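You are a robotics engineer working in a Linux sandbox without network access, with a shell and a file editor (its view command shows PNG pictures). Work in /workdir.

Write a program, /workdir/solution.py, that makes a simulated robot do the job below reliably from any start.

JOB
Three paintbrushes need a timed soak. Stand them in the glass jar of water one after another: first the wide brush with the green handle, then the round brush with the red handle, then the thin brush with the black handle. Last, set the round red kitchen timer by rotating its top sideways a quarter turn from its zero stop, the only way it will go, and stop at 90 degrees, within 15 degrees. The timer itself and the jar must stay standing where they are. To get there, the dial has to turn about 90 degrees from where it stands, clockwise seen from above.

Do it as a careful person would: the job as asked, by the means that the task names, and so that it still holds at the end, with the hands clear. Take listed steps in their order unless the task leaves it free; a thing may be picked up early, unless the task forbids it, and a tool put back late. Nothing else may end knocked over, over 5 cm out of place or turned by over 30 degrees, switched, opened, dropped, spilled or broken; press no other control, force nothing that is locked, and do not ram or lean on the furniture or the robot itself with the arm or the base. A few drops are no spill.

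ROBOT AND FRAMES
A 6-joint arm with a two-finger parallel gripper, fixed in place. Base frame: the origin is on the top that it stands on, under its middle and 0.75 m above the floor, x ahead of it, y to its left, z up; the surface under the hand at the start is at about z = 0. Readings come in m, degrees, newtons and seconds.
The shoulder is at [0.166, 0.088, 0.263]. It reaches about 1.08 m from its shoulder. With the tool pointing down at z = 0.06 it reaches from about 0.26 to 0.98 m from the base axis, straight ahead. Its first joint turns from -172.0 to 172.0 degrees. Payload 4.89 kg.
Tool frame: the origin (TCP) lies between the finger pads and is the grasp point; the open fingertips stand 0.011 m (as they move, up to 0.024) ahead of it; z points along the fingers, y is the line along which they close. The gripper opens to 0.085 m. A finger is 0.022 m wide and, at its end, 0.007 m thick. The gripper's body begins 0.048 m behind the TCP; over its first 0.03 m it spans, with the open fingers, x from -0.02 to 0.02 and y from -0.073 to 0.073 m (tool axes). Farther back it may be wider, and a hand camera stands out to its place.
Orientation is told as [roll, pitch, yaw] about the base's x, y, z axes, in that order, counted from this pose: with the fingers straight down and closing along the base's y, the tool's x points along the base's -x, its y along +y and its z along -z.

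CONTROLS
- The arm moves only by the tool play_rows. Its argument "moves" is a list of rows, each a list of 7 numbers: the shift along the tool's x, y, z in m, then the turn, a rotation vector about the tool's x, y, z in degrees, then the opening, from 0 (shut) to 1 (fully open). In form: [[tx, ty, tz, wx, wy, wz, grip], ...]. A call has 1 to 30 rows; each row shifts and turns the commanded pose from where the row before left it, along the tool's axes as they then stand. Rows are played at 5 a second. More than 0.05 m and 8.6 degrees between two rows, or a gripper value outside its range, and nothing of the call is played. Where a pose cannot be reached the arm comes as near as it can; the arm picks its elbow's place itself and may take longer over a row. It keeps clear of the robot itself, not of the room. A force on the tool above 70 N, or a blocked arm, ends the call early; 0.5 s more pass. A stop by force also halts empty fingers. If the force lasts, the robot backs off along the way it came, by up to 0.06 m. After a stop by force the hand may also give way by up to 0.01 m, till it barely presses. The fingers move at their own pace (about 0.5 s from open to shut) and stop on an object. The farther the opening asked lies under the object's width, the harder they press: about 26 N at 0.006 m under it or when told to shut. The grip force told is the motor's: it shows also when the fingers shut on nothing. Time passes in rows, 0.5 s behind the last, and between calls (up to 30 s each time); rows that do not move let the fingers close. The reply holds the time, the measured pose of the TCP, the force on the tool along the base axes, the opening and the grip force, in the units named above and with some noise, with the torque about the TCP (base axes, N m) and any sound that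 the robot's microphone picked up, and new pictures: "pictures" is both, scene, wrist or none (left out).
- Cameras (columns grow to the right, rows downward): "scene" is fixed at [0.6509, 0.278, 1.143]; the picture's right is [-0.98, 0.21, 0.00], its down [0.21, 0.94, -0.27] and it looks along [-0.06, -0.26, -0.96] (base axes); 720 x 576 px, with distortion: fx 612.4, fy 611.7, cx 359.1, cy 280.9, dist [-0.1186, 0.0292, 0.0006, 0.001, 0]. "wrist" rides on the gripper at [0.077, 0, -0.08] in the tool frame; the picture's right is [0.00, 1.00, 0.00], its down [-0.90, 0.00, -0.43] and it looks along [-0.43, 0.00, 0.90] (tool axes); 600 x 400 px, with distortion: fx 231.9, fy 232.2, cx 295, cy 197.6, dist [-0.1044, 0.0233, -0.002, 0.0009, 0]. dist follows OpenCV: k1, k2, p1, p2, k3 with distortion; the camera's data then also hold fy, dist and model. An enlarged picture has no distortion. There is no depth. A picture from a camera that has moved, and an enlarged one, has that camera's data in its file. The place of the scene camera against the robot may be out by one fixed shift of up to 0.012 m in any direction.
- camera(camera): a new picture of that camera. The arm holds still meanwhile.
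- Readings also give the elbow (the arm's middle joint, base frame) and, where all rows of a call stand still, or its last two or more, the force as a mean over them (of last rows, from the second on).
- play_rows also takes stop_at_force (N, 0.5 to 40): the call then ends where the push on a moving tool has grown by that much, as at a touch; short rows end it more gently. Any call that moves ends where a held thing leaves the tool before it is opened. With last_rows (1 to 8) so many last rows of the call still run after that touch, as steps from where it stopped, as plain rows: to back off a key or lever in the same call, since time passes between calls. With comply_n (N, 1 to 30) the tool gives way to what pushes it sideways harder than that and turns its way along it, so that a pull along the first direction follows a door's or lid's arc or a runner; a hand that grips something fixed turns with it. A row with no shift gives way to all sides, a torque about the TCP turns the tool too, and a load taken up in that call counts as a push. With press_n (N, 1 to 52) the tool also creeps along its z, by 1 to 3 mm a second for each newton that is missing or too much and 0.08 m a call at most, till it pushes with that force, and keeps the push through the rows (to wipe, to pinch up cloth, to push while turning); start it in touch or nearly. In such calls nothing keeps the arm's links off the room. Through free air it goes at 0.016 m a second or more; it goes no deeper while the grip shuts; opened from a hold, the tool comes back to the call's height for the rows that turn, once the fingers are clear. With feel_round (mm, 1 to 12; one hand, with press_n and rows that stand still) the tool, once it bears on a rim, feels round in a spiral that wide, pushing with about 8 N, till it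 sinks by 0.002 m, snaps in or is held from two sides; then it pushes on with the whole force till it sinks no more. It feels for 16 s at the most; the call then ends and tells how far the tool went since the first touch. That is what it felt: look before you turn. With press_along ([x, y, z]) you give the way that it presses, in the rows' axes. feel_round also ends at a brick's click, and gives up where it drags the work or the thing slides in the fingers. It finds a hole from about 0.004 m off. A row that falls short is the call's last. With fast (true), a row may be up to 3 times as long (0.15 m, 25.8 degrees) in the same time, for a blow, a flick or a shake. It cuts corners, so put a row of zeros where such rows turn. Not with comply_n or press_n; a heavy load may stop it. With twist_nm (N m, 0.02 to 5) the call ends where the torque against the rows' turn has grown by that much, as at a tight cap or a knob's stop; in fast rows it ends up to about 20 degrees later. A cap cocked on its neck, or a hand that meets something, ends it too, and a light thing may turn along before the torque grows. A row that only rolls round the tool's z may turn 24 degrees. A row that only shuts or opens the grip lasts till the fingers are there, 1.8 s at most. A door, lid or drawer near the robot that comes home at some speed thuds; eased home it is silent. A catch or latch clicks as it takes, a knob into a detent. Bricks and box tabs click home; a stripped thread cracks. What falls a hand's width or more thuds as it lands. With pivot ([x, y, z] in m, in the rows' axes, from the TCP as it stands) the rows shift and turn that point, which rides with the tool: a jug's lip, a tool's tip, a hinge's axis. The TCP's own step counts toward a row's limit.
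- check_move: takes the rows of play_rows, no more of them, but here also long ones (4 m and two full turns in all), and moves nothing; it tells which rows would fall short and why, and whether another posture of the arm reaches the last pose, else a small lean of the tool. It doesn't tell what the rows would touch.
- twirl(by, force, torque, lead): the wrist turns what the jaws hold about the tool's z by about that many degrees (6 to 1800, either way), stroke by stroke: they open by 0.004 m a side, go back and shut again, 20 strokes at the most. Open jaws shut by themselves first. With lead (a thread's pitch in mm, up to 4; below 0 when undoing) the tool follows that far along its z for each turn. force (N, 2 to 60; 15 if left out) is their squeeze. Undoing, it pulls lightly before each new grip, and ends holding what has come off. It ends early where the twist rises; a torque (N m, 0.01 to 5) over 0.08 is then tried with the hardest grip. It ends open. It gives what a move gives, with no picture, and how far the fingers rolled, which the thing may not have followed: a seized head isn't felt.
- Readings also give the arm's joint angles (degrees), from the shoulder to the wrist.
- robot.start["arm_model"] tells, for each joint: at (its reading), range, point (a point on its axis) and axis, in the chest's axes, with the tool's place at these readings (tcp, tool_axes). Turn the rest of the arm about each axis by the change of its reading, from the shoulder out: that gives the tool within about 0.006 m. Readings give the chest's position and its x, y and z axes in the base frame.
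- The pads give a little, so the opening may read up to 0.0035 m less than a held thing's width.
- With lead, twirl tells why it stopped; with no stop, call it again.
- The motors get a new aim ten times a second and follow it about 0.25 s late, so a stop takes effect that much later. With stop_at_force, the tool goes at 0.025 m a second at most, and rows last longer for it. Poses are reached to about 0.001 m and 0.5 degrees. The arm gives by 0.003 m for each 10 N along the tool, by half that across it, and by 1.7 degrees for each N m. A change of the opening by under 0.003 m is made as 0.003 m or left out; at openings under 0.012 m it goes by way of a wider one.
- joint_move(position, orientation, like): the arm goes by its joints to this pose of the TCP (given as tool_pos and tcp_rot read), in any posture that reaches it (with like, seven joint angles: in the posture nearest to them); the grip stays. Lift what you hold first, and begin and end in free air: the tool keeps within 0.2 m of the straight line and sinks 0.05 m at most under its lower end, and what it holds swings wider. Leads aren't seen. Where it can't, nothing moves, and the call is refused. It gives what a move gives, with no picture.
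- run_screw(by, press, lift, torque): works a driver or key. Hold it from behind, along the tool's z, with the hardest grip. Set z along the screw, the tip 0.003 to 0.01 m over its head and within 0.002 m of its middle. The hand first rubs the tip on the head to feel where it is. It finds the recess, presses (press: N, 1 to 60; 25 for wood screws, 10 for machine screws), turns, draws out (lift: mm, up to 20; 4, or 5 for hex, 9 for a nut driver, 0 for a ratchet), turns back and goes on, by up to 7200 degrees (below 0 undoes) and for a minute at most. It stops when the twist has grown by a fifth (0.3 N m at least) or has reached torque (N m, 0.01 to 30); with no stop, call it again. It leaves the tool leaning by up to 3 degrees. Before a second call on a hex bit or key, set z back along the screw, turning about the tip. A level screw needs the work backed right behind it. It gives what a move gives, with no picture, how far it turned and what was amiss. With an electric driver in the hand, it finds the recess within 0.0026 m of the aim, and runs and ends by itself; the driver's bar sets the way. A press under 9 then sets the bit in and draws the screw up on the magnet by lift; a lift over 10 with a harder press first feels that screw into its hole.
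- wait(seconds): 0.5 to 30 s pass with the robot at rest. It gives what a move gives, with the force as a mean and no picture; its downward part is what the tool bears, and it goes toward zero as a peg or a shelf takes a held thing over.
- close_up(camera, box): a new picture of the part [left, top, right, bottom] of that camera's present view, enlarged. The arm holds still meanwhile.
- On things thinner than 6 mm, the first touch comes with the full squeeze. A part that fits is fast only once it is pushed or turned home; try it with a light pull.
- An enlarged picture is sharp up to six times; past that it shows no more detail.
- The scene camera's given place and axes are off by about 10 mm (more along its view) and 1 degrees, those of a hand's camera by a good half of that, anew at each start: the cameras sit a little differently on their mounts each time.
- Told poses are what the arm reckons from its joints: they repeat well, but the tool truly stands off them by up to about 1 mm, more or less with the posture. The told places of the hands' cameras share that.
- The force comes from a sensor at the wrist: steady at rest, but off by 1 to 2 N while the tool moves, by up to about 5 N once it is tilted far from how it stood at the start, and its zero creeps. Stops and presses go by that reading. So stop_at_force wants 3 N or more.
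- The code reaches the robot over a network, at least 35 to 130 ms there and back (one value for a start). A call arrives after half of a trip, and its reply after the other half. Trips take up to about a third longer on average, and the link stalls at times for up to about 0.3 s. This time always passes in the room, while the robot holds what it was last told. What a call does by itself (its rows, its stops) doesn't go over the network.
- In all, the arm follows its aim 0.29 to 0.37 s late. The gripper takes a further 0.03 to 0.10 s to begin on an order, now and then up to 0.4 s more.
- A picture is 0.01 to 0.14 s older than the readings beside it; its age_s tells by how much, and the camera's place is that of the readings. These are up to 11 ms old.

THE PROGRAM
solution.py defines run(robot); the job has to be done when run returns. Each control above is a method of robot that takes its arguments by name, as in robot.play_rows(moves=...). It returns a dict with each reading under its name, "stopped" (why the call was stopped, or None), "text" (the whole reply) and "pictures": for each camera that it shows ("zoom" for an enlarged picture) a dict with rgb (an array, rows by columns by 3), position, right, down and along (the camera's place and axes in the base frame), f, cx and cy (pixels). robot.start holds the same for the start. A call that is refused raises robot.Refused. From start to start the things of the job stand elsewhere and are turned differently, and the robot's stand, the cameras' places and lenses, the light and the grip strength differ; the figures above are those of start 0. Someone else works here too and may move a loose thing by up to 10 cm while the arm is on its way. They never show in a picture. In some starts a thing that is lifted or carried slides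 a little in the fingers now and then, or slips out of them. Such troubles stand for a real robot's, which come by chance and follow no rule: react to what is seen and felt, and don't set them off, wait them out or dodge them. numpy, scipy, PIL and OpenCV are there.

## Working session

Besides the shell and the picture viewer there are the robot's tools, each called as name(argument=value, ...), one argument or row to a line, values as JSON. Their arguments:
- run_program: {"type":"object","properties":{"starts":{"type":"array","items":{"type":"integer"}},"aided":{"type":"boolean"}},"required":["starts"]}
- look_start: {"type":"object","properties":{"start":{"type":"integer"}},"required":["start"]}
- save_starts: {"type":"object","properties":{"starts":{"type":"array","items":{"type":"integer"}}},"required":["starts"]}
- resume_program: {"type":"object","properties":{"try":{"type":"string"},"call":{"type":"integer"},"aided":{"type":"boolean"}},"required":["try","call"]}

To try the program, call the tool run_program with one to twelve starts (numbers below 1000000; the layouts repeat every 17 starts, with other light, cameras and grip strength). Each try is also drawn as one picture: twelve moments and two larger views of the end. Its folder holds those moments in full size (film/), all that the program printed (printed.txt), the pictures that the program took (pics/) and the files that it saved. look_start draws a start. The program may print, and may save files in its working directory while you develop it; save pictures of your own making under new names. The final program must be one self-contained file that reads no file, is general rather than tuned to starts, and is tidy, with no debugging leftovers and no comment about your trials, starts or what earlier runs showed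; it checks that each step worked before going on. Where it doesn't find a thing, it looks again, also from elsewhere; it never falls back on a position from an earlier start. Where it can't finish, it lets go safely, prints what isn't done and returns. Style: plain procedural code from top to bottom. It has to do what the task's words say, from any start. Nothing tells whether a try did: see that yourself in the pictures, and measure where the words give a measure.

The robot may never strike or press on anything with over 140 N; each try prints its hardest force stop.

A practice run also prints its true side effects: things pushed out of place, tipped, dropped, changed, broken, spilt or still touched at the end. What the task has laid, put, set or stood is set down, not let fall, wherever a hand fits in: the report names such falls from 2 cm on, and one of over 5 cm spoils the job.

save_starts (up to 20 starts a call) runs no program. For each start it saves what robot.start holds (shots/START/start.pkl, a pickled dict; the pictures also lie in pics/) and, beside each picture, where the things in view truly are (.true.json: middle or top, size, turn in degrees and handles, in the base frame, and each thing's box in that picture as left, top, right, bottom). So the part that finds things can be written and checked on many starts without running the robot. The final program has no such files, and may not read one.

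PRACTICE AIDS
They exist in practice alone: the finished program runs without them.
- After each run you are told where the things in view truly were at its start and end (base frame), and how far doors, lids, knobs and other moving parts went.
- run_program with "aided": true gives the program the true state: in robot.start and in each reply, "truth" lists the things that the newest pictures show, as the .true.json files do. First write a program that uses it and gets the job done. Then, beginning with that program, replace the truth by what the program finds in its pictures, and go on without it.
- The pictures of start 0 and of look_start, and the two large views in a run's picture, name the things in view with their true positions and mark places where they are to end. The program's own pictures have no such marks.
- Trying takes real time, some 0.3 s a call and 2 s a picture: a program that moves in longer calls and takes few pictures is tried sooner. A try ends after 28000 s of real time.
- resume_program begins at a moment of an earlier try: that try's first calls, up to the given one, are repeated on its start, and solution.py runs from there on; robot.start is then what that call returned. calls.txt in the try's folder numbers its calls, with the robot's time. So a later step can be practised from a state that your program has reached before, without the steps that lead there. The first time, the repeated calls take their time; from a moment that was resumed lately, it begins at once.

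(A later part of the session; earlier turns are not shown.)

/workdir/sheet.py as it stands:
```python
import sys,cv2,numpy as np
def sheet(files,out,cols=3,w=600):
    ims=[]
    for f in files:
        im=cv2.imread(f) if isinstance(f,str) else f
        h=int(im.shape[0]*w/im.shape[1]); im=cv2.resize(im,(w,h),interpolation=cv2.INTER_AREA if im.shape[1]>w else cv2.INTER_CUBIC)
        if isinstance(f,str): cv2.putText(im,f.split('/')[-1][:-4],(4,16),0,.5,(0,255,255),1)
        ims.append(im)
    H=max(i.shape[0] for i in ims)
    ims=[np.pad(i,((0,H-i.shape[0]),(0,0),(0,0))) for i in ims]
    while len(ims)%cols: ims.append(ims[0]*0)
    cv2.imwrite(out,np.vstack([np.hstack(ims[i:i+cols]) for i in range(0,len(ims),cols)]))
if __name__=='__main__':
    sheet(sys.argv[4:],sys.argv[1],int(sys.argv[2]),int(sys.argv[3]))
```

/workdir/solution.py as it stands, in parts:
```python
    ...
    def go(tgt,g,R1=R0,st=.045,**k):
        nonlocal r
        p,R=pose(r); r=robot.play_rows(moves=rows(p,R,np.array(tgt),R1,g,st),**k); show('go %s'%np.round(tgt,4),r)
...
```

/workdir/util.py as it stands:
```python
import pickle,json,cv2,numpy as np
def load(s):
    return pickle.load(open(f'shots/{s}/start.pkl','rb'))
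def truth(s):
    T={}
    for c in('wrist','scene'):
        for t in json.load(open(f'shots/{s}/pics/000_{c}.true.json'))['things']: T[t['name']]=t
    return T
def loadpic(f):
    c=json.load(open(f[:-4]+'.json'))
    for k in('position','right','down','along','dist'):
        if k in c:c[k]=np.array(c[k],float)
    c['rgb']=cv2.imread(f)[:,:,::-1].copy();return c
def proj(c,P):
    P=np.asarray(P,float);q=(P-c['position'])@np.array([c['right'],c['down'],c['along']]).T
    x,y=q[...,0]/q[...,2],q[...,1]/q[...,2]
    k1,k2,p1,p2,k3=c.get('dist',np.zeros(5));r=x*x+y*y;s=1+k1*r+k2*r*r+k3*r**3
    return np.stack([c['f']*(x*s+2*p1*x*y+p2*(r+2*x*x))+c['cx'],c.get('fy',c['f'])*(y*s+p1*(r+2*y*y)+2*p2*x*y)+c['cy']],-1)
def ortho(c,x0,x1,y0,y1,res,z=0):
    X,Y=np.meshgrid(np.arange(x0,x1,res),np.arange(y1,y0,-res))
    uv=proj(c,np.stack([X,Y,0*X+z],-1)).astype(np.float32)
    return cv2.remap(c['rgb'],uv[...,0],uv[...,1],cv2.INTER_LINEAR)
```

```bash
cd /workdir; ls runs/004_start7 runs/004_start7/pics | grep -v json| tr '\n' ' '; cat runs/004_start7/log.txt | grep -v '^go \[ 0.7   -0.2    0.035' | cut -c1-260 | sed 's/, /,/g'; python3 sheet.py tmp/a.png 3 600 $(ls runs/004_start7/pics/*zoom.png) $(ls runs/004_start7/pics/*wrist.png | tail -8 | sed -n '1p;2p;5p')
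```

```text
runs/004_start7: calls.txt film film.png log.txt pics printed.txt solution.py  runs/004_start7/pics: 000_scene.png 000_wrist.png 004_zoom.png 048_zoom.png 050_zoom.png 051_wrist.png 052_wrist.png 054_wrist.png 055_wrist.png 056_wrist.png 058_wrist.png 059_wrist.png 062_wrist.png go [0.55 0.   0.25] 2.4 [0.5495,0.0012,0.2498] [-0.2,0.0,0.0] [0.8,-0.1,0.3] [0.03,0.11,0.0] 0.0851 0.1 None [('dial',[0.501,0.029,0.048],0.0,None),('kitchen timer',[0.501,0.029,0.017],None,130.0)] []
wait 3.9 [0.5495,0.0007,0.2498] [0.0,0.0,0.0] [0.8,-0.3,0.5] [0.05,0.1,0.01] 0.0851 0.1 None [('dial',[0.501,0.029,0.048],0.0,None),('kitchen timer',[0.501,0.029,0.017],None,130.0)] []
zero 4.9 [0.5495,0.0007,0.2498] [0.0,0.0,0.0] [0.6,-0.2,0.4] [0.04,0.09,0.0] 0.0851 0.0 None [('dial',[0.501,0.029,0.048],0.0,None),('kitchen timer',[0.501,0.029,0.017],None,130.0)] []
go [ 0.7  -0.2   0.25] 7.0 [0.7005,-0.2011,0.2496] [0.1,0.0,0.1] [0.3,0.6,0.4] [-0.09,0.05,-0.01] 0.0212 0.0 None [('dial',[0.501,0.029,0.048],0.0,None),('kitchen timer',[0.501,0.029,0.017],None,130.0)] []
go [ 0.7  -0.2   0.05] 8.7 [0.7006,-0.2026,0.0594] [-0.6,-0.2,-0.1] [-4.9,-2.8,21.0] [-0.12,0.14,0.02] 0.0269 7.8 None [('dial',[0.501,0.029,0.048],0.0,None),('kitchen timer',[0.501,0.029,0.017],None,130.0)] []
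go [ 0.7 -0.2  0. ] 12.4 [0.703,-0.2025,0.0395] [-1.0,-0.4,0.0] [-0.4,-0.4,5.1] [-0.06,0.0,0.0] 0.0331 5.6 stopped in row 3: the force on the tool changed by as much as was asked; the commanded pose now lies on the row's line,as far along as the tool 
wait 13.5 [0.7025,-0.2019,0.0398] [-1.0,-0.4,0.0] [0.0,0.0,5.2] [-0.03,0.01,0.0] 0.0329 6.1 None [('dial',[0.501,0.029,0.048],0.0,None),('kitchen timer',[0.501,0.029,0.017],None,130.0)] []
go [ 0.7 -0.2  0. ] 18.1 [0.7013,-0.2013,0.0393] [-0.4,-0.3,-0.2] [0.3,-0.9,6.1] [-0.09,0.02,0.0] 0.0329 5.8 stopped in row 3: the force on the tool changed by as much as was asked; the commanded pose now lies on the row's line,as far along as the too
wait 19.2 [0.7005,-0.2005,0.0396] [-0.3,-0.4,-0.2] [0.6,0.0,6.9] [-0.04,0.07,0.0] 0.0324 5.8 None [('dial',[0.501,0.029,0.048],0.0,None),('kitchen timer',[0.501,0.029,0.017],None,130.0)] []
go [ 0.7 -0.2  0. ] 23.7 [0.7009,-0.2013,0.0395] [-0.9,-0.3,-0.3] [0.4,0.3,3.6] [-0.08,0.11,-0.02] 0.0331 5.6 stopped in row 3: the force on the tool changed by as much as was asked; the commanded pose now lies on the row's line,as far along as the to
wait 24.8 [0.7011,-0.2016,0.0391] [-0.8,-0.3,-0.3] [0.4,0.7,3.9] [-0.09,0.07,-0.01] 0.0331 5.6 None [('dial',[0.501,0.029,0.048],0.0,None),('kitchen timer',[0.501,0.029,0.017],None,130.0)] []
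go [ 0.7 -0.2  0. ] 29.5 [0.7,-0.1988,0.0343] [0.1,0.2,-0.2] [0.0,1.1,5.3] [-0.07,0.07,-0.01] 0.0504 0.8 stopped in row 3: the force on the tool changed by as much as was asked; the commanded pose now lies on the row's line,as far along as the tool go
wait 30.6 [0.6999,-0.1985,0.0343] [0.1,0.1,-0.2] [0.1,0.5,6.3] [-0.1,0.06,-0.02] 0.0504 1.3 None [('dial',[0.501,0.029,0.048],0.0,None),('kitchen timer',[0.501,0.029,0.017],None,130.0)] []
go [ 0.7 -0.2  0. ] 35.9 [0.6994,-0.2007,0.032] [-0.4,-0.2,-0.4] [0.5,0.0,4.6] [-0.07,0.16,-0.01] 0.078 0.5 stopped in row 4: the force on the tool changed by as much as was asked; the commanded pose now lies on the row's line,as far along as the tool
wait 37.0 [0.699,-0.2002,0.0321] [-0.3,0.0,0.0] [0.1,-0.3,4.7] [-0.08,0.11,-0.03] 0.0784 1.1 None [('dial',[0.501,0.029,0.048],0.0,None),('kitchen timer',[0.501,0.029,0.017],None,130.0)] []
go [ 0.7 -0.2  0. ] 41.0 [0.7,-0.1981,0.0401] [-0.6,0.0,-0.3] [-2.2,3.8,10.1] [-0.21,0.06,-0.08] 0.0823 0.1 stopped in row 3: the force on the tool changed by as much as was asked; the commanded pose now lies on the row's line,as far along as the tool
wait 42.1 [0.7004,-0.1986,0.0401] [-0.5,0.0,-0.3] [-2.3,3.8,9.7] [-0.2,0.06,-0.06] 0.0823 0.1 None [('dial',[0.501,0.029,0.048],0.0,None),('kitchen timer',[0.501,0.029,0.017],None,130.0)] []
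go [ 0.7  -0.2   0.25] 44.8 [0.7,-0.2026,0.2443] [0.5,0.0,0.2] [0.6,-0.2,-0.2] [0.03,0.08,0.0] 0.0851 0.1 None [('dial',[0.501,0.029,0.048],0.0,None),('kitchen timer',[0.501,0.029,0.017],None,130.0)] []
go [0.501 0.029 0.25 ] 47.0 [0.5003,0.0282,0.2514] [0.4,-0.1,0.2] [0.1,-0.4,0.5] [0.07,0.03,0.01] 0.0851 0.1 None [('dial',[0.501,0.029,0.048],0.0,None),('kitchen timer',[0.501,0.029,0.017],None,130.0)] []
go [0.581 0.029 0.1  ] 48.5 [0.5802,0.0286,0.0995] [0.1,0.4,0.2] [0.2,-0.1,0.8] [0.01,0.03,-0.01] 0.0851 0.1 None [('dial',[0.501,0.029,0.048],0.0,None),('kitchen timer',[0.501,0.029,0.017],None,130.0)] []
go [0.501 0.029 0.1  ] 49.7 [0.5014,0.0298,0.1003] [-0.1,-0.4,-0.3] [0.2,0.2,0.1] [-0.04,0.05,0.0] 0.0851 0.1 None [('dial',[0.501,0.029,0.048],0.0,None),('kitchen timer',[0.501,0.029,0.017],None,130.0)] []
go [0.501 0.029 0.058] 51.6 [0.5003,0.0284,0.0573] [-0.1,0.1,0.2] [0.4,-0.3,0.7] [0.03,0.06,0.01] 0.0851 0.3 None [('dial',[0.501,0.029,0.048],0.0,None),('kitchen timer',[0.501,0.029,0.017],None,130.0)] []
shut 52.9 [0.5003,0.0286,0.0574] [-0.1,0.0,0.2] [0.0,0.3,1.3] [-0.01,0.07,0.0] 0.0616 22.6 None [('dial',[0.501,0.028,0.048],0.0,None),('kitchen timer',[0.501,0.028,0.017],None,130.0)] []
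turn 54.7 [0.5004,0.0285,0.0575] [-0.1,0.0,-29.9] [0.3,-0.6,0.4] [0.06,0.06,0.02] 0.0616 21.7 None [('dial',[0.501,0.028,0.048],17.0,None),('kitchen timer',[0.501,0.028,0.017],None,117.0)] []
turn 56.4 [0.5006,0.0285,0.0574] [-0.1,0.0,-60.0] [0.8,-0.4,0.5] [-0.01,0.09,0.03] 0.0616 21.7 None [('dial',[0.501,0.028,0.048],28.2,None),('kitchen timer',[0.501,0.028,0.017],None,98.0)] []
turn 58.2 [0.5007,0.0285,0.0574] [-0.1,-0.1,-90.0] [0.6,-0.6,0.5] [0.03,0.06,0.01] 0.0616 22.0 None [('dial',[0.501,0.028,0.048],36.8,None),('kitchen timer',[0.501,0.028,0.017],None,77.0)] []
clock: 58.2
tool_pos: [0.5007,0.0285,0.0574]
tcp_rot: [-0.1,-0.1,-90.0]
contact_force: [0.6,-0.6,0.5]
moment: [0.03,0.06,0.01]
finger_gap: 0.0616
finger_force: 22.0
joint angles: [-13.9,22.1,0.0,133.6,155.6,90.1,76.1]
elbow: [0.2169,-0.032,0.6568]
joints allow a turn about the tool's z of: [90.0,-250.0]
chest position: [-0.0002,-0.0,0.2629]
chest axes: [[1.0,0.0,0.0],[0.0,1.0,0.0],[0.0,0.0,1.0]]
open 59.3 [0.5008,0.0285,0.0574] [-0.1,-0.1,-90.0] [0.5,-0.6,0.2] [0.07,0.08,0.01] 0.0851 0.0 None [('dial',[0.501,0.028,0.048],36.7,None),('kitchen timer',[0.501,0.028,0.017],None,77.0)] []
go [0.501 0.029 0.12 ] 60.5 [0.5006,0.029,0.1203] [0.0,-0.1,-90.0] [0.4,0.2,0.5] [-0.05,0.06,-0.01] 0.0851 0.1 None [('dial',[0.501,0.028,0.048],36.6,None),('kitchen timer',[0.501,0.028,0.017],None,77.0)] []
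clock: 91.1
tool_pos: [0.5006,0.0292,0.1202]
tcp_rot: [-0.1,-0.1,-90.0]
contact_force: [0.3,0.0,0.6]
mean force: [0.45,0.15,0.33]
moment: [-0.01,0.06,-0.02]
finger_gap: 0.0851
finger_force: 0.1
joint angles: [-13.8,12.1,0.0,131.6,143.6,90.1,76.2]
elbow: [0.148,-0.0149,0.6789]
chest position: [-0.0002,-0.0,0.2629]
chest axes: [[1.0,0.0,0.0],[0.0,1.0,0.0],[0.0,0.0,1.0]]
w 91.1 [0.5006,0.0292,0.1202] [-0.1,-0.1,-90.0] [0.3,0.0,0.6] [-0.01,0.06,-0.02] 0.0851 0.1 None [('dial',[0.501,0.028,0.048],33.5,None),('kitchen timer',[0.501,0.028,0.017],None,77.0)] []
```

View /workdir/tmp/a.png

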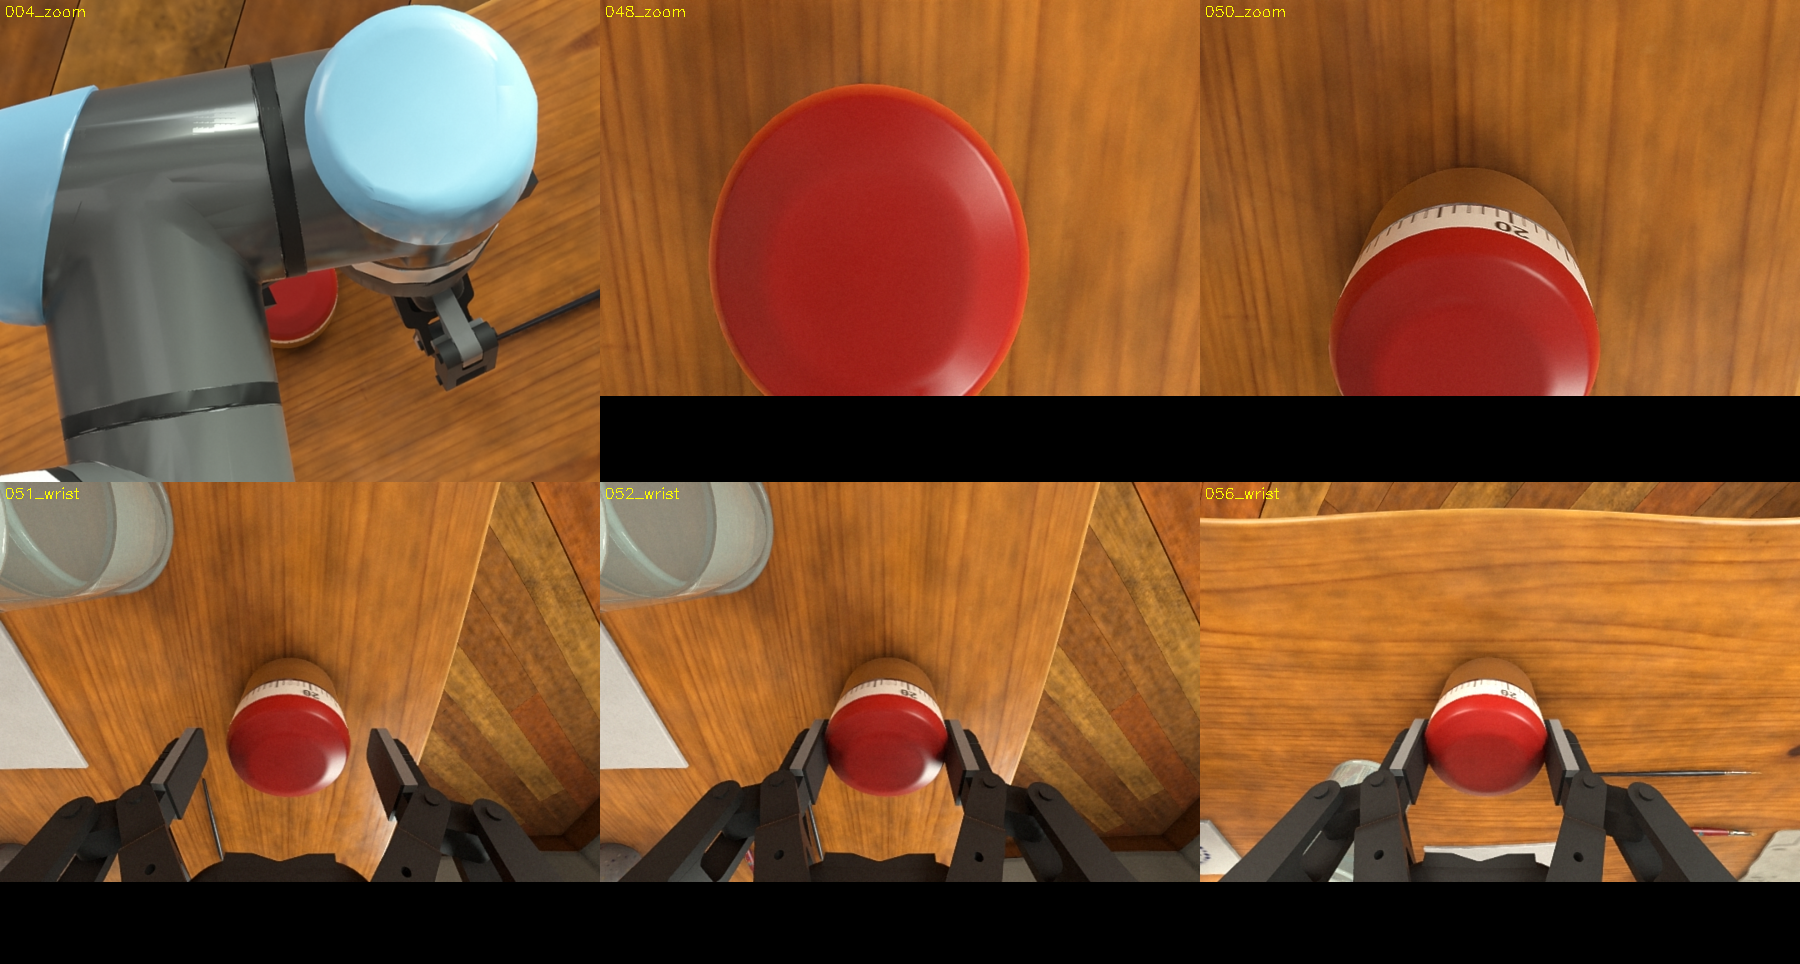

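```bash
cd /workdir
cat > kin.py <<'EOF'
import numpy as np
from scipy.spatial.transform import Rotation as Rot
UP=np.array([0,0,1.]);SHOULDER=np.array([.06,0,.263])
UPPER,FORE,SIDE,WRIST,HAND=.425,.392,.134,.1,.242
LO=np.array([-170,-95,2,-66,10,-175.]);HI=np.array([170,112,164,273,170,175.])
def dot(a,b): return (a*b).sum(-1)
def ik(p,R):
    z=R[...,2];w=p-HAND*z-SHOULDER
    rho=np.hypot(w[...,0],w[...,1])
    q1=np.arctan2(w[...,1],w[...,0])-np.arcsin(np.clip(SIDE/rho,-1,1))
    r=np.stack([np.cos(q1),np.sin(q1),0*q1],-1);l=np.cross(UP,r)
    q5=np.arccos(np.clip(dot(z,l),-1,1))
    e=np.cross(z,l);e/=np.linalg.norm(e,axis=-1,keepdims=True)+1e-9
    P=w-WRIST*e;x,h=dot(P,r),P[...,2]
    c=(x*x+h*h-UPPER**2-FORE**2)/(2*UPPER*FORE)
    q3=np.arccos(np.clip(c,-1,1))
    q2=np.arctan2(x,h)-np.arctan2(FORE*np.sin(q3),UPPER+FORE*np.cos(q3))
    q4=(q2+q3-np.arctan2(-e[...,2],dot(e,r))+1.33)%(2*np.pi)-1.33
    q6=np.arctan2(dot(R[...,0],np.cross(e,z)),-dot(R[...,0],e))
    q=np.degrees(np.stack([q1,q2,q3,q4,q5,q6],-1))
    m=np.minimum(q-LO,HI-q).min(-1)
    return q,np.where(rho>SIDE+.01,m,-1)
def gframe(u,a,flip):
    a=np.radians(a);z=-UP*np.cos(a)+u*np.sin(a);x=flip*(u*np.cos(a)+UP*np.sin(a))
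    return np.stack([x,np.cross(z,x),z],-1)
EOF
python3 -c "
from kin import *;from util import *
d=load(0);print(ik(np.array(d['tool_pos']),np.diag([-1.,1,-1])),d['joint angles'])
for s in range(17):
  T=truth(s);o=f'{s:2d} '
  for n in('wide','round','liner'):
    t=T[n+' brush'];y=np.radians(t['yaw']);u=np.array([np.cos(y),np.sin(y),0]);g=np.array(t['centre'])-u*(t['size'][0]/2-.04)
    ok=[]
    for a in range(-40,50,10):
      R=gframe(u,a,1);R2=gframe(u,a,-1)
      m=max(min(ik(g-k*X[:,2],X)[1] for k in(.02,.08)) for X in (R,R2))
      w=g-.26*R[:,2]
      ok.append('#' if m>4 and np.hypot(w[0]-.06,w[1])>.2 else '.')
    o+=' '+n[0]+' '+''.join(ok)
  for n in('rinse jar','dial'):
    c=T[n]['centre'];o+=' %s %.3f'%(n[-3:],np.hypot(c[0]-.06,c[1]))
  print(o)
"
```

```text
(array([-50.4558238 ,  -3.87869133, 102.11058953,  98.23189819,
        90.        , -50.4558238 ]), array(61.88941047)) [-50.5, -3.9, 0.0, 102.2, 98.3, 90.0, -50.5]
 0  w ######### r ###...... l ######### jar 0.433 ial 0.230
 1  w ######### r ####..... l ######... jar 0.433 ial 0.413
 2  w ######### r .....#### l ######### jar 0.314 ial 0.284
 3  w #####.... r ###...... l ######### jar 0.337 ial 0.466
 4  w ######... r #####..## l ######### jar 0.445 ial 0.836
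 5  w ######### r ##....... l ######### jar 0.449 ial 0.136
 6  w ######### r ####..... l ######### jar 0.679 ial 0.234
 7  w #####.... r ######### l ######### jar 0.339 ial 0.442
 8  w ######### r #####.... l ######### jar 0.321 ial 0.227
 9  w ######### r ######### l #####.... jar 0.583 ial 0.454
10  w ####..... r ######### l ######### jar 0.393 ial 0.368
11  w ######### r ..####### l ######... jar 0.458 ial 0.224
12  w ######### r ..####### l ########. jar 0.333 ial 0.492
13  w ######### r ..####### l ######### jar 0.426 ial 0.293
14  w ######### r ..####### l ######### jar 0.469 ial 0.212
15  w ######### r ...###### l ##....... jar 0.527 ial 0.884
16  w ######### r ######... l ######### jar 0.519 ial 0.392
```

save_starts(
  starts=[17,18,19,20,21,22,23,24,25,26,27,28,29,30,31,32,33],
)

```text
shots/17: start.pkl, pics/000_scene.true.json, pics/000_wrist.true.json
shots/18: start.pkl, pics/000_scene.true.json, pics/000_wrist.true.json
shots/19: start.pkl, pics/000_scene.true.json, pics/000_wrist.true.json
shots/20: start.pkl, pics/000_scene.true.json, pics/000_wrist.true.json
shots/21: start.pkl, pics/000_scene.true.json, pics/000_wrist.true.json
shots/22: start.pkl, pics/000_scene.true.json, pics/000_wrist.true.json
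shots/23: start.pkl, pics/000_scene.true.json, pics/000_wrist.true.json
shots/24: start.pkl, pics/000_scene.true.json, pics/000_wrist.true.json
shots/25: start.pkl, pics/000_scene.true.json, pics/000_wrist.true.json
shots/26: start.pkl, pics/000_scene.true.json, pics/000_wrist.true.json
shots/27: start.pkl, pics/000_scene.true.json, pics/000_wrist.true.json
shots/28: start.pkl, pics/000_scene.true.json, pics/000_wrist.true.json
shots/29: start.pkl, pics/000_scene.true.json, pics/000_wrist.true.json
shots/30: start.pkl, pics/000_scene.true.json, pics/000_wrist.true.json
shots/31: start.pkl, pics/000_scene.true.json, pics/000_wrist.true.json
shots/32: start.pkl, pics/000_scene.true.json, pics/000_wrist.true.json
shots/33: start.pkl, pics/000_scene.true.json, pics/000_wrist.true.json
```

```bash
cd /workdir; python3 -c "
from util import *
for s in (0,5,15):
  for k in (s,s+17):
    T=truth(k);d=load(k);print(k,[(T[n]['centre'][:2],T[n].get('yaw')) for n in('wide brush','round brush','liner brush','rinse jar','dial')],d['pictures']['scene']['position'],d['pictures']['scene']['f'],d['tool_pos'])
# table-frame positions
import numpy as np
P=[]
for s in range(17):
    T=truth(s)
    print(s,[ (n[:6],T[n]['centre'][:2]) for n in('practice canvas board','wheel head') if n in T], end=' | ')
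"

```

```text
0 [([0.644, 0.054], -138.0), ([0.982, 0.06], 161.0), ([0.562, -0.095], -138.0), ([0.487, 0.074], -53.0), ([0.29, -0.001], None)] [0.6509 0.278  1.143 ] 612.4 [0.4557, -0.2688, 0.3889]
17 [([0.644, 0.054], -138.0), ([0.982, 0.06], 161.0), ([0.562, -0.095], -138.0), ([0.487, 0.074], -53.0), ([0.29, -0.001], None)] [ 0.6525 -0.2638  1.1589] 680.0 [0.5392, 0.1316, 0.3178]
5 [([0.607, 0.095], 10.0), ([1.033, 0.026], -168.0), ([0.611, -0.03], -95.0), ([0.506, -0.055], 139.0), ([0.182, -0.06], None)] [ 0.6838 -0.0574  1.263 ] 445.2 [0.5294, -0.2675, 0.3574]
22 [([0.607, 0.095], 10.0), ([1.033, 0.026], -168.0), ([0.611, -0.03], -95.0), ([0.506, -0.055], 139.0), ([0.182, -0.06], None)] [0.8144 0.1031 1.2189] 436.7 [0.4091, -0.2205, 0.3764]
15 [([0.304, -0.296], 42.0), ([0.139, -0.303], 76.0), ([0.223, -0.128], -68.0), ([0.343, -0.445], 158.0), ([0.556, -0.732], None)] [ 0.3528 -0.5507  1.1172] 471.9 [0.5343, -0.0621, 0.3066]
32 [([0.304, -0.296], 42.0), ([0.139, -0.303], 76.0), ([0.223, -0.129], -68.0), ([0.343, -0.445], 158.0), ([0.556, -0.733], None)] [ 0.5736 -0.2747  1.0793] 561.1 [0.2629, -0.4199, 0.3431]
0 [('practi', [0.605, -0.235]), ('wheel ', [0.42, -0.235])] | 1 [('practi', [0.262, -0.594]), ('wheel ', [0.131, -0.463])] | 2 [] | 3 [('practi', [0.262, -0.523]), ('wheel ', [0.131, -0.392])] | 4 [] | 5 [('practi', [0.605, -0.235]), ('wheel ', [0.42, -0.235])] | 6 [('practi', [0.605, -0.235]), ('wheel ', [0.42, -0.235])] | 7 [('practi', [0.505, -0.235])] | 8 [('practi', [0.605, -0.235]), ('wheel ', [0.42, -0.235])] | 9 [('wheel ', [0.166, -0.428])] | 10 [('practi', [0.262, -0.523]), ('wheel ', [0.131, -0.392])] | 11 [('practi', [0.605, -0.235]), ('wheel ', [0.42, -0.235])] | 12 [('practi', [0.262, -0.594]), ('wheel ', [0.131, -0.463])] | 13 [] | 14 [] | 15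 [] | 16 [] | 
```

```bash
cd /workdir; mkdir -p src; cat > src/00_head.py <<'EOF'
"""Stand three paintbrushes, bristles down, in the jar of water; then wind the timer a quarter turn."""
import itertools

import cv2
import numpy as np
from scipy import ndimage
from scipy.optimize import least_squares
from scipy.spatial import ConvexHull
from scipy.spatial.transform import Rotation

# Lengths are in metres, angles in degrees. A pose is (position, 3 x 3 matrix of the tool's axes).
UP = np.array([0.0, 0.0, 1.0])
TOOL_DOWN = np.diag([-1.0, 1.0, -1.0])

# The robot.
SHOULDER = np.array([0.06, 0.0, 0.263])
UPPER_ARM, FOREARM, SIDE_STEP, WRIST_LINK, HAND_LINK = 0.425, 0.392, 0.134, 0.1, 0.242
JOINT_LOW = np.array([-170.0, -95, 2, -66, 10, -175])
JOINT_HIGH = np.array([170.0, 112, 164, 273, 170, 175])
PLATE_MIDDLE, PLATE_HALF = np.array([0.018, -0.037, 0.05]), np.array([0.138, 0.168, 0.05])
MAST = np.array([-0.07, -0.16])
FULL_GAP = 0.085
FINGER_END = 0.024      # how far the nearly shut fingertips stand ahead of the TCP
FINGER_HALF = 0.011
PINCH = 0.021           # where along the tool's z a brush lies between the pads

# The things of the job.
ORDER = ("green", "red", "black")
BRUSH_LENGTH = {"green": 0.185, "red": 0.175, "black": 0.175}
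BRUSH_RADIUS = {"green": 0.006, "red": 0.0045, "black": 0.0025}
JAR_HEIGHT, JAR_RADIUS, JAR_BORE, JAR_FLOOR = 0.092, 0.038, 0.031, 0.006
TIMER_HEIGHT, TIMER_RADIUS = 0.061, 0.031
CLUTTER_HEIGHT = 0.2    # anything on the table that is not known is taken to be this tall


class Trouble(Exception):
    """A step that could not be done."""


# ---------------------------------------------------------------- geometry

def dot(a, b):
    return (a * b).sum(-1)


def norm(v):
    return np.linalg.norm(v, axis=-1)


def unit(v):
    return v / (norm(v)[..., None] + 1e-12)


def heading(angle):
    """Level unit vector at this azimuth."""
    a = np.radians(angle)
    return np.stack([np.cos(a), np.sin(a), np.zeros_like(a)], -1)


def azimuth(v):
    return np.degrees(np.arctan2(v[..., 1], v[..., 0]))


def turn(axis, angle):
    return Rotation.from_rotvec(np.radians(np.asarray(angle, float))[..., None] * axis).as_matrix()


def frame(x, z):
    x, z = np.broadcast_arrays(x, z)
    return np.stack([x, np.cross(z, x), z], -1)


def at_height(point, z):
    return np.array([point[0], point[1], z])


def segment_distance(points, a, b):
    t = np.clip(dot(points - a, b - a) / dot(b - a, b - a), 0, 1)
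    return norm(points - a - t[..., None] * (b - a))


def cylinder_distance(points, middle, radius, height):
    out = norm(points[..., :2] - middle[:2]) - radius
    over = points[..., 2] - height
    return np.hypot(np.maximum(out, 0), np.maximum(over, 0)) + np.minimum(np.maximum(out, over), 0)


EOF
cat > src/10_arm.py <<'EOF'
# ---------------------------------------------------------------- model of the arm

def joints_for(p, axes):
    """Joint angles for tool poses (elbow up, wrist not flipped) and their least margin to a limit."""
    z = axes[..., 2]
    wrist = p - HAND_LINK * z - SHOULDER
    reach = norm(wrist[..., :2])
    q1 = azimuth(wrist) - np.degrees(np.arcsin(np.minimum(SIDE_STEP / reach, 1)))
    ahead, left = heading(q1), heading(q1 + 90)
    link = unit(np.cross(z, left))
    x, h = dot(wrist - WRIST_LINK * link, ahead), (wrist - WRIST_LINK * link)[..., 2]
    q3 = np.arccos(np.clip((x * x + h * h - UPPER_ARM ** 2 - FOREARM ** 2) / (2 * UPPER_ARM * FOREARM), -1, 1))
    q2 = np.arctan2(x, h) - np.arctan2(FOREARM * np.sin(q3), UPPER_ARM + FOREARM * np.cos(q3))
    q4 = (q2 + q3 + np.arctan2(link[..., 2], dot(link, ahead)) + 1.33) % (2 * np.pi) - 1.33
    q5 = np.arccos(np.clip(dot(z, left), -1, 1))
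    q6 = np.arctan2(dot(axes[..., 0], np.cross(link, z)), -dot(axes[..., 0], link))
    q = np.stack([q1, *np.degrees([q2, q3, q4, q5, q6])], -1)
    margin = np.minimum(q - JOINT_LOW, JOINT_HIGH - q).min(-1)
    return q, np.where(reach > SIDE_STEP + 0.02, margin, -1.0)


def arm_points(q):
    """Elbow, first wrist joint, the arm's sideways axis, the wrist link's direction and the tool pose."""
    _, q2, q3, q4, q5, q6 = np.radians(np.moveaxis(q, -1, 0))[..., None]
    ahead, left = heading(q[..., 0]), heading(q[..., 0] + 90)
    elbow = SHOULDER + UPPER_ARM * (np.sin(q2) * ahead + np.cos(q2) * UP)
    wrist = elbow + FOREARM * (np.sin(q2 + q3) * ahead + np.cos(q2 + q3) * UP)
    link = np.cos(q2 + q3 - q4) * ahead - np.sin(q2 + q3 - q4) * UP
    z = np.sin(q5) * np.cross(left, link) + np.cos(q5) * left
    x = np.sin(q6) * np.cross(link, z) - np.cos(q6) * link
    return elbow, wrist, left, link, wrist + SIDE_STEP * left + WRIST_LINK * link + HAND_LINK * z, frame(x, z)


def body_balls(q, gap):
    """Balls that cover the arm: their middles and radii. The first six are the fingers, the last five the forearm."""
    elbow, wrist, left, link, p, axes = arm_points(q)
    y = gap / 2 + 0.004
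    hand = np.array([(0, s * side, z, r) for side, z, r in
                     [(y, 0.008, 0.011), (y + 0.005, -0.01, 0.015), (0.7 * y + 0.022, -0.033, 0.019),
                      (0.044 + gap / 12, -0.062, 0.024)] for s in (-1, 1)]
                    + [(0, 0, -0.07, 0.028), (0.08, 0, -0.092, 0.031), (0.05, 0, -0.115, 0.025)]
                    + [(0, 0, z, 0.043) for z in (-0.11, -0.15, -0.195, -0.24, -0.27)])
    bend = wrist + SIDE_STEP * left
    arm = [bend + k * link for k in (0.05, 0, -0.03)] + [wrist + k * left for k in (0.065, -0.02)]
    arm += [wrist + k * (elbow - wrist) for k in (0, 0.17, 0.35, 0.55, 0.8)]
    middles = np.concatenate([p[..., None, :] + hand[:, :3] @ np.swapaxes(axes, -1, -2), np.stack(arm, -2)], -2)
    return middles, np.concatenate([hand[:, 3], np.full(len(arm), 0.047)])


def room_to(job, points, skip=()):
    """Distance from points to the robot's stand and to the things that stand on the table."""
    past = np.abs(points - PLATE_MIDDLE) - PLATE_HALF
    gaps = [norm(np.maximum(past, 0)), cylinder_distance(points, MAST, 0.03, 2.0),
            cylinder_distance(points, SHOULDER, 0.065, 0.34)]
    for name, radius, height in (("jar", JAR_RADIUS, JAR_HEIGHT), ("timer", TIMER_RADIUS, TIMER_HEIGHT)):
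        if name in job["places"] and name not in skip:
            gaps.append(cylinder_distance(points, job["places"][name], radius, height))
    for colour, (tip, end) in job["standing"].items():
        if colour not in skip:
            gaps.append(segment_distance(points, tip, end) - BRUSH_RADIUS[colour])
    return np.min(gaps, 0)


def pose_cost(job, p, axes, gap, skip=(), held=None):
    """What speaks against tool poses: infinite if out of reach or in contact, else growing as it gets tight."""
    q, margin = joints_for(p, axes)
    middles, radii = body_balls(q, gap)
    elbow, _, left, *_ = arm_points(q)
    room = (room_to(job, middles, skip) - radii).min(-1)
    room = np.minimum(room, (middles[..., 2] - radii)[..., 6:].min(-1) - 0.005)
    side = (SIDE_STEP * left)[..., None, :]
    upper_arm = segment_distance(middles[..., :-7, :], SHOULDER + side, elbow[..., None, :] + side)
    forearm = segment_distance(middles[..., :11, :], middles[..., -5:-4, :], elbow[..., None, :])
    room = np.minimum(room, np.minimum((upper_arm - radii[:-7]).min(-1) - 0.055, (forearm - radii[:11]).min(-1) - 0.04))
    low = np.maximum(CLUTTER_HEIGHT - (middles[..., 2] - radii), 0)
    clutter = (low * np.clip((radii + 0.02 - bare_around(job, middles)) / 0.03, 0, 1)).sum(-1)
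    if held is not None:
        points = p[..., None, :] + np.linspace(*held, 8) @ np.swapaxes(axes, -1, -2)
        room = np.minimum(room, np.minimum(room_to(job, points, skip), points[..., 2] - 0.01).min(-1) - 0.006)
    cost = 3 * clutter + 3 * np.maximum(1 - room / 0.03, 0) ** 2 + 2 * np.maximum(1 - margin / 20, 0) ** 2
    return np.where((margin > 3) & (room > 0), cost, np.inf)


EOF
cat > src/20_move.py <<'EOF'
# ---------------------------------------------------------------- moving

def note(job, reply):
    """Keep the newest readings."""
    job["reply"] = reply
    job["p"] = np.array(reply["tool_pos"])
    job["axes"] = Rotation.from_euler("xyz", reply["tcp_rot"], degrees=True).as_matrix() @ TOOL_DOWN
    return reply


def rows_through(start, poses, gap, step=0.04, angle=8.0):
    """Rows that lead from the start pose through the poses, each within the step and the angle."""
    rows = []
    p, axes = start
    for next_p, next_axes in poses:
        spin = Rotation.from_matrix(axes.T @ next_axes).as_rotvec(degrees=True)
        count = max(int(np.ceil(max(norm(next_p - p) / step, norm(spin) / angle))), 1)
        for _ in range(count):
            rows.append([float(v) for v in (*(axes.T @ (next_p - p) / count), *(spin / count), gap / FULL_GAP)])
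            axes = axes @ Rotation.from_rotvec(spin / count, degrees=True).as_matrix()
        p = next_p
    return rows


def still_rows(job, count):
    return [[0.0] * 6 + [job["gap"] / FULL_GAP]] * count


def play(job, rows, **options):
    """Play rows; True if none of the calls was cut short."""
    for first in range(0, len(rows), 30):
        if note(job, job["robot"].play_rows(moves=rows[first:first + 30], **options))["stopped"]:
            return False
    return True


def move(job, poses, step=0.04, **options):
    """Go through the poses and come to rest; True if the last one was reached."""
    rows = rows_through((job["p"], job["axes"]), poses, job["gap"], step)
    return play(job, rows + still_rows(job, 1), **options) and norm(job["p"] - poses[-1][0]) < 0.005


def shift(job, way, step=0.02, **options):
    return move(job, [(job["p"] + way, job["axes"])], step, **options)


def set_gap(job, gap):
    job["gap"] = gap
    play(job, still_rows(job, 3))


def in_reach(job, poses):
    """Ask the robot whether it can go through the poses from where it is."""
    if len(poses) > 30:
        poses = [poses[i] for i in np.linspace(0, len(poses) - 1, 30).round().astype(int)]
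    rows = rows_through((job["p"], job["axes"]), poses, job["gap"], np.inf, np.inf)
    try:
        return job["robot"].check_move(moves=rows)["text"].startswith("every row is in reach")
    except job["robot"].Refused:
        return False


def routes(job, goal):
    """Ways through free air to a pose, best first. The wrist turns joint by joint, so that it never winds up."""
    start_q, goal_q = joints_for(job["p"], job["axes"])[0], joints_for(*goal)[0]
    s = np.linspace(0, 1, 41)[:, None]
    found = []
    for straight, height, wait in itertools.product((True, False), (0, 0.16, 0.24, 0.32, 0.4), (0, 0.25)):
        along = np.clip((s - wait) / (1 - 2 * wait), 0, 1) if straight else s
        *_, p, axes = arm_points(start_q + along * (goal_q - start_q))
        level = np.clip((s - wait / 2) / (1 - wait), 0, 1)
        if straight:
            p = job["p"] + level * (goal[0] - job["p"])
        ramp = np.clip(np.minimum(s, 1 - s) / 0.2, 0, 1)
        p = p + UP * ramp * np.maximum(height - p[:, 2:], 0)
        cost = pose_cost(job, p, axes, job["gap"], held=job["held"])[2:-1]
        smooth = np.abs(np.diff(joints_for(p, axes)[0], axis=0)).max() < 25
        if smooth and np.isfinite(cost).all():
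            length = norm(np.diff(p, axis=0)).sum()
            found.append((cost.max() + 2 * cost.mean() + length + (not straight), list(zip(p, axes))))
    return [thin_out(path) for _, path in sorted(found, key=lambda f: f[0])]


def thin_out(path):
    """Drop the poses of a path that lie less than about a row apart."""
    kept = [path[0]]
    for pose, following in zip(path[1:-1], path[2:]):
        angle = np.degrees(Rotation.from_matrix(kept[-1][1].T @ following[1]).magnitude())
        if norm(following[0] - kept[-1][0]) > 0.036 or angle > 7.5:
            kept.append(pose)
    return kept[1:] + [path[-1]]


def travel(job, goal, then=(), detour=True):
    """Go through free air to a pose from which the poses in `then` can be reached; True on arrival."""
    for path in routes(job, goal)[:3]:
        if in_reach(job, path + list(then)):
            return move(job, path)
    if not detour:
        return False
    middle = at_height(SHOULDER, 0.33) + 0.5 * heading(azimuth(job["p"] + goal[0] - 2 * SHOULDER))
    upright = frame(-heading(azimuth(middle - SHOULDER)), -UP)
    return travel(job, (middle, upright), detour=False) and travel(job, goal, then, detour=False)


EOF
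cat > src/40_brush.py <<'EOF'
# ---------------------------------------------------------------- brushes

OPEN_FOR_BRUSH = 0.036
HOVER = 0.075


def grasp_pose(tip, way, grip):
    """Tool pose on a lying brush. `way` points to the bristles; grip is (distance from the tip, slant, camera side)."""
    reach, slant, side = grip
    cos, sin = np.cos(np.radians(slant)), np.sin(np.radians(slant))
    axes = frame(side * (cos * way + sin * UP), sin * way - cos * UP)
    p = tip - reach * way - PINCH * axes[..., 2]
    p[..., 2] = FINGER_END * cos + FINGER_HALF * abs(sin) + 0.001
    return p, axes


def hover_over(pose):
    p, axes = pose
    return p + HOVER * unit(UP - axes[..., 2]), axes


def grasp_cost(job, tip, way, grip):
    pose = grasp_pose(tip, way, grip)
    return pose_cost(job, *pose, OPEN_FOR_BRUSH) + pose_cost(job, *hover_over(pose), OPEN_FOR_BRUSH)


def standing_grips(colour):
    """Grips from which a brush can be stood in the jar, each with its drawback."""
    length = BRUSH_LENGTH[colour]
    return [((length - back, slant, 1), abs(slant - 25) / 10 + abs(back - 0.04) * 60)
            for back in (0.04, 0.05) for slant in (35, 30, 25, 20, 15, 10, 5)]


def ranked_grips(job, colour):
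    """Grips on a lying brush, best first, each with whether it will do for standing the brush up."""
    tip, end = job["lying"][colour]
    choices = [(grip, drawback, True) for grip, drawback in standing_grips(colour)]
    choices += [((reach, slant, side), 8 + abs(slant) / 10 + abs(reach - 0.09) * 40 + (side * slant < 0), False)
                for reach in (0.06, 0.09, 0.12) for slant in range(-40, 41, 10) for side in (1, -1)]
    costs = [drawback + grasp_cost(job, tip, unit(tip - end), grip) for grip, drawback, _ in choices]
    return [(choices[i][0], choices[i][2]) for i in np.argsort(costs) if np.isfinite(costs[i])]


def holds_brush(job):
    return job["reply"]["finger_gap"] > 0.0015 and job["reply"]["finger_force"] > 5


def hover_over_brush(job, colour):
    """Bring the open hand over a brush and look, until the brush is where the hand is; gives the grip, or None."""
    for _ in range(4):
        tip, end = job["lying"][colour]
        for grip, will_do in ranked_grips(job, colour)[:6]:
            pose = grasp_pose(tip, unit(tip - end), grip)
            if travel(job, hover_over(pose), [pose]):
                break
        else:
            raise Trouble(f"the {colour} brush is out of reach")
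        if not look_at_brush(job, colour):
            return None
        if norm(np.subtract(job["lying"][colour], (tip, end))).max() < 0.012:
            return grip, will_do
    return None


def pick_up(job, colour):
    """Take a brush from the table; gives the grip and whether it will do for the jar, or None if it was missed."""
    set_gap(job, OPEN_FOR_BRUSH + 0.02)
    choice = hover_over_brush(job, colour)
    if choice is None:
        return None
    tip, end = job["lying"][colour]
    p, axes = grasp_pose(tip, unit(tip - end), choice[0])
    job["gap"] = OPEN_FOR_BRUSH
    move(job, [(hover_over((p, axes))[0] * 0.4 + p * 0.6, axes)], 0.02)
    move(job, [(p + 0.008 * UP, axes), (p - 0.006 * UP, axes)], 0.003, stop_at_force=4)
    if job["p"][2] < p[2] + 0.008:
        shift(job, 0.003 * UP)
        set_gap(job, 0.0)
    held = (np.array([tip, end]) - job["p"]) @ job["axes"]
    held[:, 1] = 0
    move(job, [hover_over((job["p"], job["axes"]))], 0.015)
    if not holds_brush(job):
        return None
    job["held"] = held
    del job["lying"][colour]
    return choice


def lay_within_reach(job, colour, grip):
    """Lay the held brush on a bare part of the table, turned so that it can be taken up by a better grip."""
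    length = BRUSH_LENGTH[colour]
    hull = ConvexHull(np.array(job["table"])[:, :2])
    spans = [np.arange(low, high, 0.02) for low, high in zip(hull.min_bound, hull.max_bound)]
    x, y, angle = (v.ravel() for v in np.meshgrid(*spans, np.arange(0, 360, 15.0)))
    way = heading(angle)
    tips = np.stack([x, y, 0 * x], -1) + way * length / 2
    points = tips[:, None] - np.linspace(0, length, 9)[:, None] * way[:, None]
    inside = -(points[:, 1:-1, :2] @ hull.equations[:, :2].T + hull.equations[:, 2]).max((1, 2))
    room = np.min([bare_around(job, points), room_to(job, points) - 0.01]
                  + [segment_distance(points, *ends) for ends in job["lying"].values()], (0, 2))
    usable = (inside > -0.005) & (room > 0.02)
    tips, way = tips[usable], way[usable]
    cost = (grasp_cost(job, tips, way, grip) + grasp_cost(job, tips, way, standing_grips(colour)[2][0])
            + 3 * norm(tips - job["p"]) + 3 * np.maximum(1 - room[usable] / 0.06, 0)
            + 3 * np.maximum(1 - inside[usable] / 0.04, 0))
    for i in np.argsort(cost)[:6]:
        p, axes = grasp_pose(tips[i], way[i], grip)
        if np.isfinite(cost[i]) and travel(job, hover_over((p, axes)), [(p, axes)]) or not holds_brush(job):
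            break
    else:
        raise Trouble(f"there is no free place to lay the {colour} brush down")
    if holds_brush(job):
        move(job, [(p + 0.025 * UP, axes)], 0.02)
        move(job, [(p - 0.006 * UP, axes)], 0.003, stop_at_force=4)
        shift(job, 0.002 * UP)
        job["lying"][colour] = (tips[i], tips[i] - length * way[i])
    let_go(job)


def let_go(job):
    """Open the fingers a little and draw them off the brush."""
    set_gap(job, OPEN_FOR_BRUSH - 0.008)
    job["held"] = None
    shift(job, HOVER * unit(UP - 2 * job["axes"][:, 2]), 0.015)


def ranked_entries(job, colour):
    """Ways to put the held brush in the jar, best first: (foot point, direction upward, spin about it)."""
    jar, radius = job["places"]["jar"], BRUSH_RADIUS[colour]
    ring = np.concatenate([np.zeros((1, 3)), heading(np.arange(0, 360, 45.0)) / 2, heading(np.arange(0, 360, 22.5))])
    foot = jar + JAR_FLOOR * UP + np.repeat(ring, len(ring), 0) * (JAR_BORE - 0.011)
    mouth = jar + JAR_HEIGHT * UP + np.tile(ring, (len(ring), 1)) * (JAR_BORE - radius - 0.007)
    rise = unit(mouth - foot)
    points = foot[:, None] + np.linspace(0, 0.2, 41)[:, None] * rise[:, None]
    room = np.min([np.full(len(foot), 0.012)] + [segment_distance(points, *ends).min(1) - radius - BRUSH_RADIUS[other]
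                                                  for other, ends in job["standing"].items()], 0)
    lean = np.degrees(np.arccos(rise[:, 2]))
    line_cost = 8 * (1 - room / 0.012) + abs(lean - 16) / 6 + 30 * (norm((foot - jar)[:, :2]) + norm((mouth - jar)[:, :2]))
    best = np.repeat(np.argsort(line_cost)[:150], 24)
    foot, rise, spin = foot[best], rise[best], np.tile(np.arange(0, 360, 15.0), 150)
    p, axes = entry_pose(job["held"], foot, rise, spin)
    tilt = np.degrees(np.arccos(-axes[:, 2, 2]))
    cost = line_cost[best] + tilt / 10 + np.abs(joints_for(p, axes)[0] - joints_for(job["p"], job["axes"])[0]).max(-1) / 150
    for back, weight in ((0, 1), (0.04, 0.3), (0.17, 0.3)):
        cost += weight * pose_cost(job, p + back * rise, axes, OPEN_FOR_BRUSH - 0.008)
    return [(foot[i], rise[i], spin[i]) for i in np.argsort(cost)[:40] if np.isfinite(cost[i])]


def entry_pose(held, foot, rise, spin):
    """Tool pose that puts the held brush's tip on the foot point with its handle along `rise`."""
    tip, end = held
    down = unit(tip - end)
    in_hand = frame(unit(UP - down[2] * down), down)
    across = heading(spin)
    axes = frame(unit(across - dot(across, rise)[..., None] * rise), -rise) @ in_hand.T
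    return foot - axes @ tip, axes


def stand_in_jar(job, colour):
    """Carry the held brush to the jar, lower it until its tip touches the bottom, and let go."""
    look_at_jar(job)
    for foot, rise, spin in ranked_entries(job, colour)[:8]:
        p, axes = entry_pose(job["held"], foot, rise, spin)
        if travel(job, (p + 0.17 * rise, axes), [(p, axes)]) or not holds_brush(job):
            break
    else:
        raise Trouble(f"there is no way into the jar for the {colour} brush")
    if not holds_brush(job):
        job["held"] = None
        return
    look_at_held(job, colour)
    move(job, [(p + 0.12 * rise, axes)], 0.02)
    move(job, [(p - 0.012 * rise, axes)], 0.004, stop_at_force=3)
    job["depth"] = dot(job["p"] - p, rise)
    shift(job, 0.002 * rise)
    let_go(job)
    shift(job, 0.06 * UP)
EOF
cat > src/dev_aided.py <<'EOF'


# ================= aided stand-ins (dev)
NAME={'green':'wide brush','red':'round brush','black':'liner brush'}
TR={}
LOG=open('log.txt','w')
def log(*a): print(*a,file=LOG,flush=True)
def bare_around(job,points): return np.full(points.shape[:-1],0.2)
def true_ends(colour):
    t=TR[NAME[colour]];L=BRUSH_LENGTH[colour];c=np.array(t['centre'])
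    s=np.clip((t['foot_top_z'][1]-t['foot_top_z'][0]-2*BRUSH_RADIUS[colour]*.9)/L,0,1)
    if s<.1:s=0
    u=heading(t['yaw'])*np.sqrt(1-s*s)-UP*s
    return c+u*L/2,c-u*L/2
def look_at_brush(job,colour):
    job['robot'].camera(camera='wrist'); job['lying'][colour]=true_ends(colour);return True
def look_at_jar(job):
    job['robot'].camera(camera='wrist')
def look_at_held(job,colour):
    job['robot'].camera(camera='wrist');job['robot'].camera(camera='scene')
class Spy:
    def __init__(s,r): s.r=r;s.start=r.start;s.Refused=r.Refused;s.n=0;s.eat(r.start)
    def eat(s,rep):
        for t in rep.get('truth',[]):TR[t['name']]=t
    def __getattr__(s,name):
        def f(**k):
            rep=getattr(s.r,name)(**k);s.n+=1;s.eat(rep)
            if name=='check_move':
                if not rep['text'].startswith('every'):log(s.n,'check',len(k['moves']),rep['text'][:250].replace('\n',' '))
            elif 'tool_pos' in rep:
                ex=''
                if CUR[0] and NAME[CUR[0]] in [t['name'] for t in rep.get('truth',[])]:
                    t=TR[NAME[CUR[0]]];ax=Rotation.from_euler("xyz",rep["tcp_rot"],degrees=True).as_matrix()@TOOL_DOWN
                    ex=f"inhand {np.round((np.array(t['centre'])-rep['tool_pos'])@ax*1000).astype(int).tolist()} c {t['centre']} y{t['yaw']} t{t['tilt']} z{t['foot_top_z']}"
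                log(s.n,name[:4],len(k.get('moves',[])),rep['clock'],rep['tool_pos'],rep['tcp_rot'],'F',rep['contact_force'],'g',rep['finger_gap'],rep['finger_force'],(rep['stopped'] or '')[:70],[v for kk,v in rep.items() if 'sound' in kk or 'hear' in kk] or '',ex)
            else: log(s.n,name,k.get('camera'))
            return rep
        return f
CUR=[None]
def run(robot):
    robot=Spy(robot)
    job=dict(robot=robot,gap=FULL_GAP,held=None,standing={},lying={c:true_ends(c) for c in ORDER},places={'jar':at_height(TR['rinse jar']['centre'],0),'timer':at_height(TR['dial']['centre'],0)})
    job['table']=[e for v in job['lying'].values() for e in v]+list(job['places'].values())
    note(job,robot.start)
    for colour in ORDER:
        CUR[0]=colour
        for attempt in range(5):
            ch=pick_up(job,colour);log('picked',colour,ch)
            if ch and not ch[1]:
                lay_within_reach(job,colour,ch[0])
            elif ch:
                stand_in_jar(job,colour);log('depth',job.get('depth'))
            robot.camera(camera='wrist');robot.camera(camera='scene')
            t=TR[NAME[colour]];log('now',t,TR['rinse jar'])
            if t['centre'][2]>.05:
                job['standing'][colour]=true_ends(colour)
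                for c in job['standing']: job['standing'][c]=true_ends(c);log(c,np.round(np.array(job['standing'][c])-job['places']['jar'],3).tolist())
                break
            job['lying'][colour]=true_ends(colour)
EOF
cat src/00_head.py src/10_arm.py src/20_move.py src/40_brush.py src/dev_aided.py > solution.py; python3 -c "
exec(open('solution.py').read())
q=np.array([[-50.5,-3.9,102.2,98.3,90,-50.5],[20,30,80,10,50,100]]);a=arm_points(q);print(a[4],joints_for(a[4],a[5]))
"; rm -f log.txt
```

```text
[[ 0.45534972 -0.26893164  0.38842819]
 [ 0.31892202  0.40237748  0.4306995 ]] (array([[-50.5,  -3.9, 102.2,  98.3,  90. , -50.5],
       [ 20. ,  30. ,  80. ,  10. ,  50. , 100. ]]), array([61.8, 40. ]))
```

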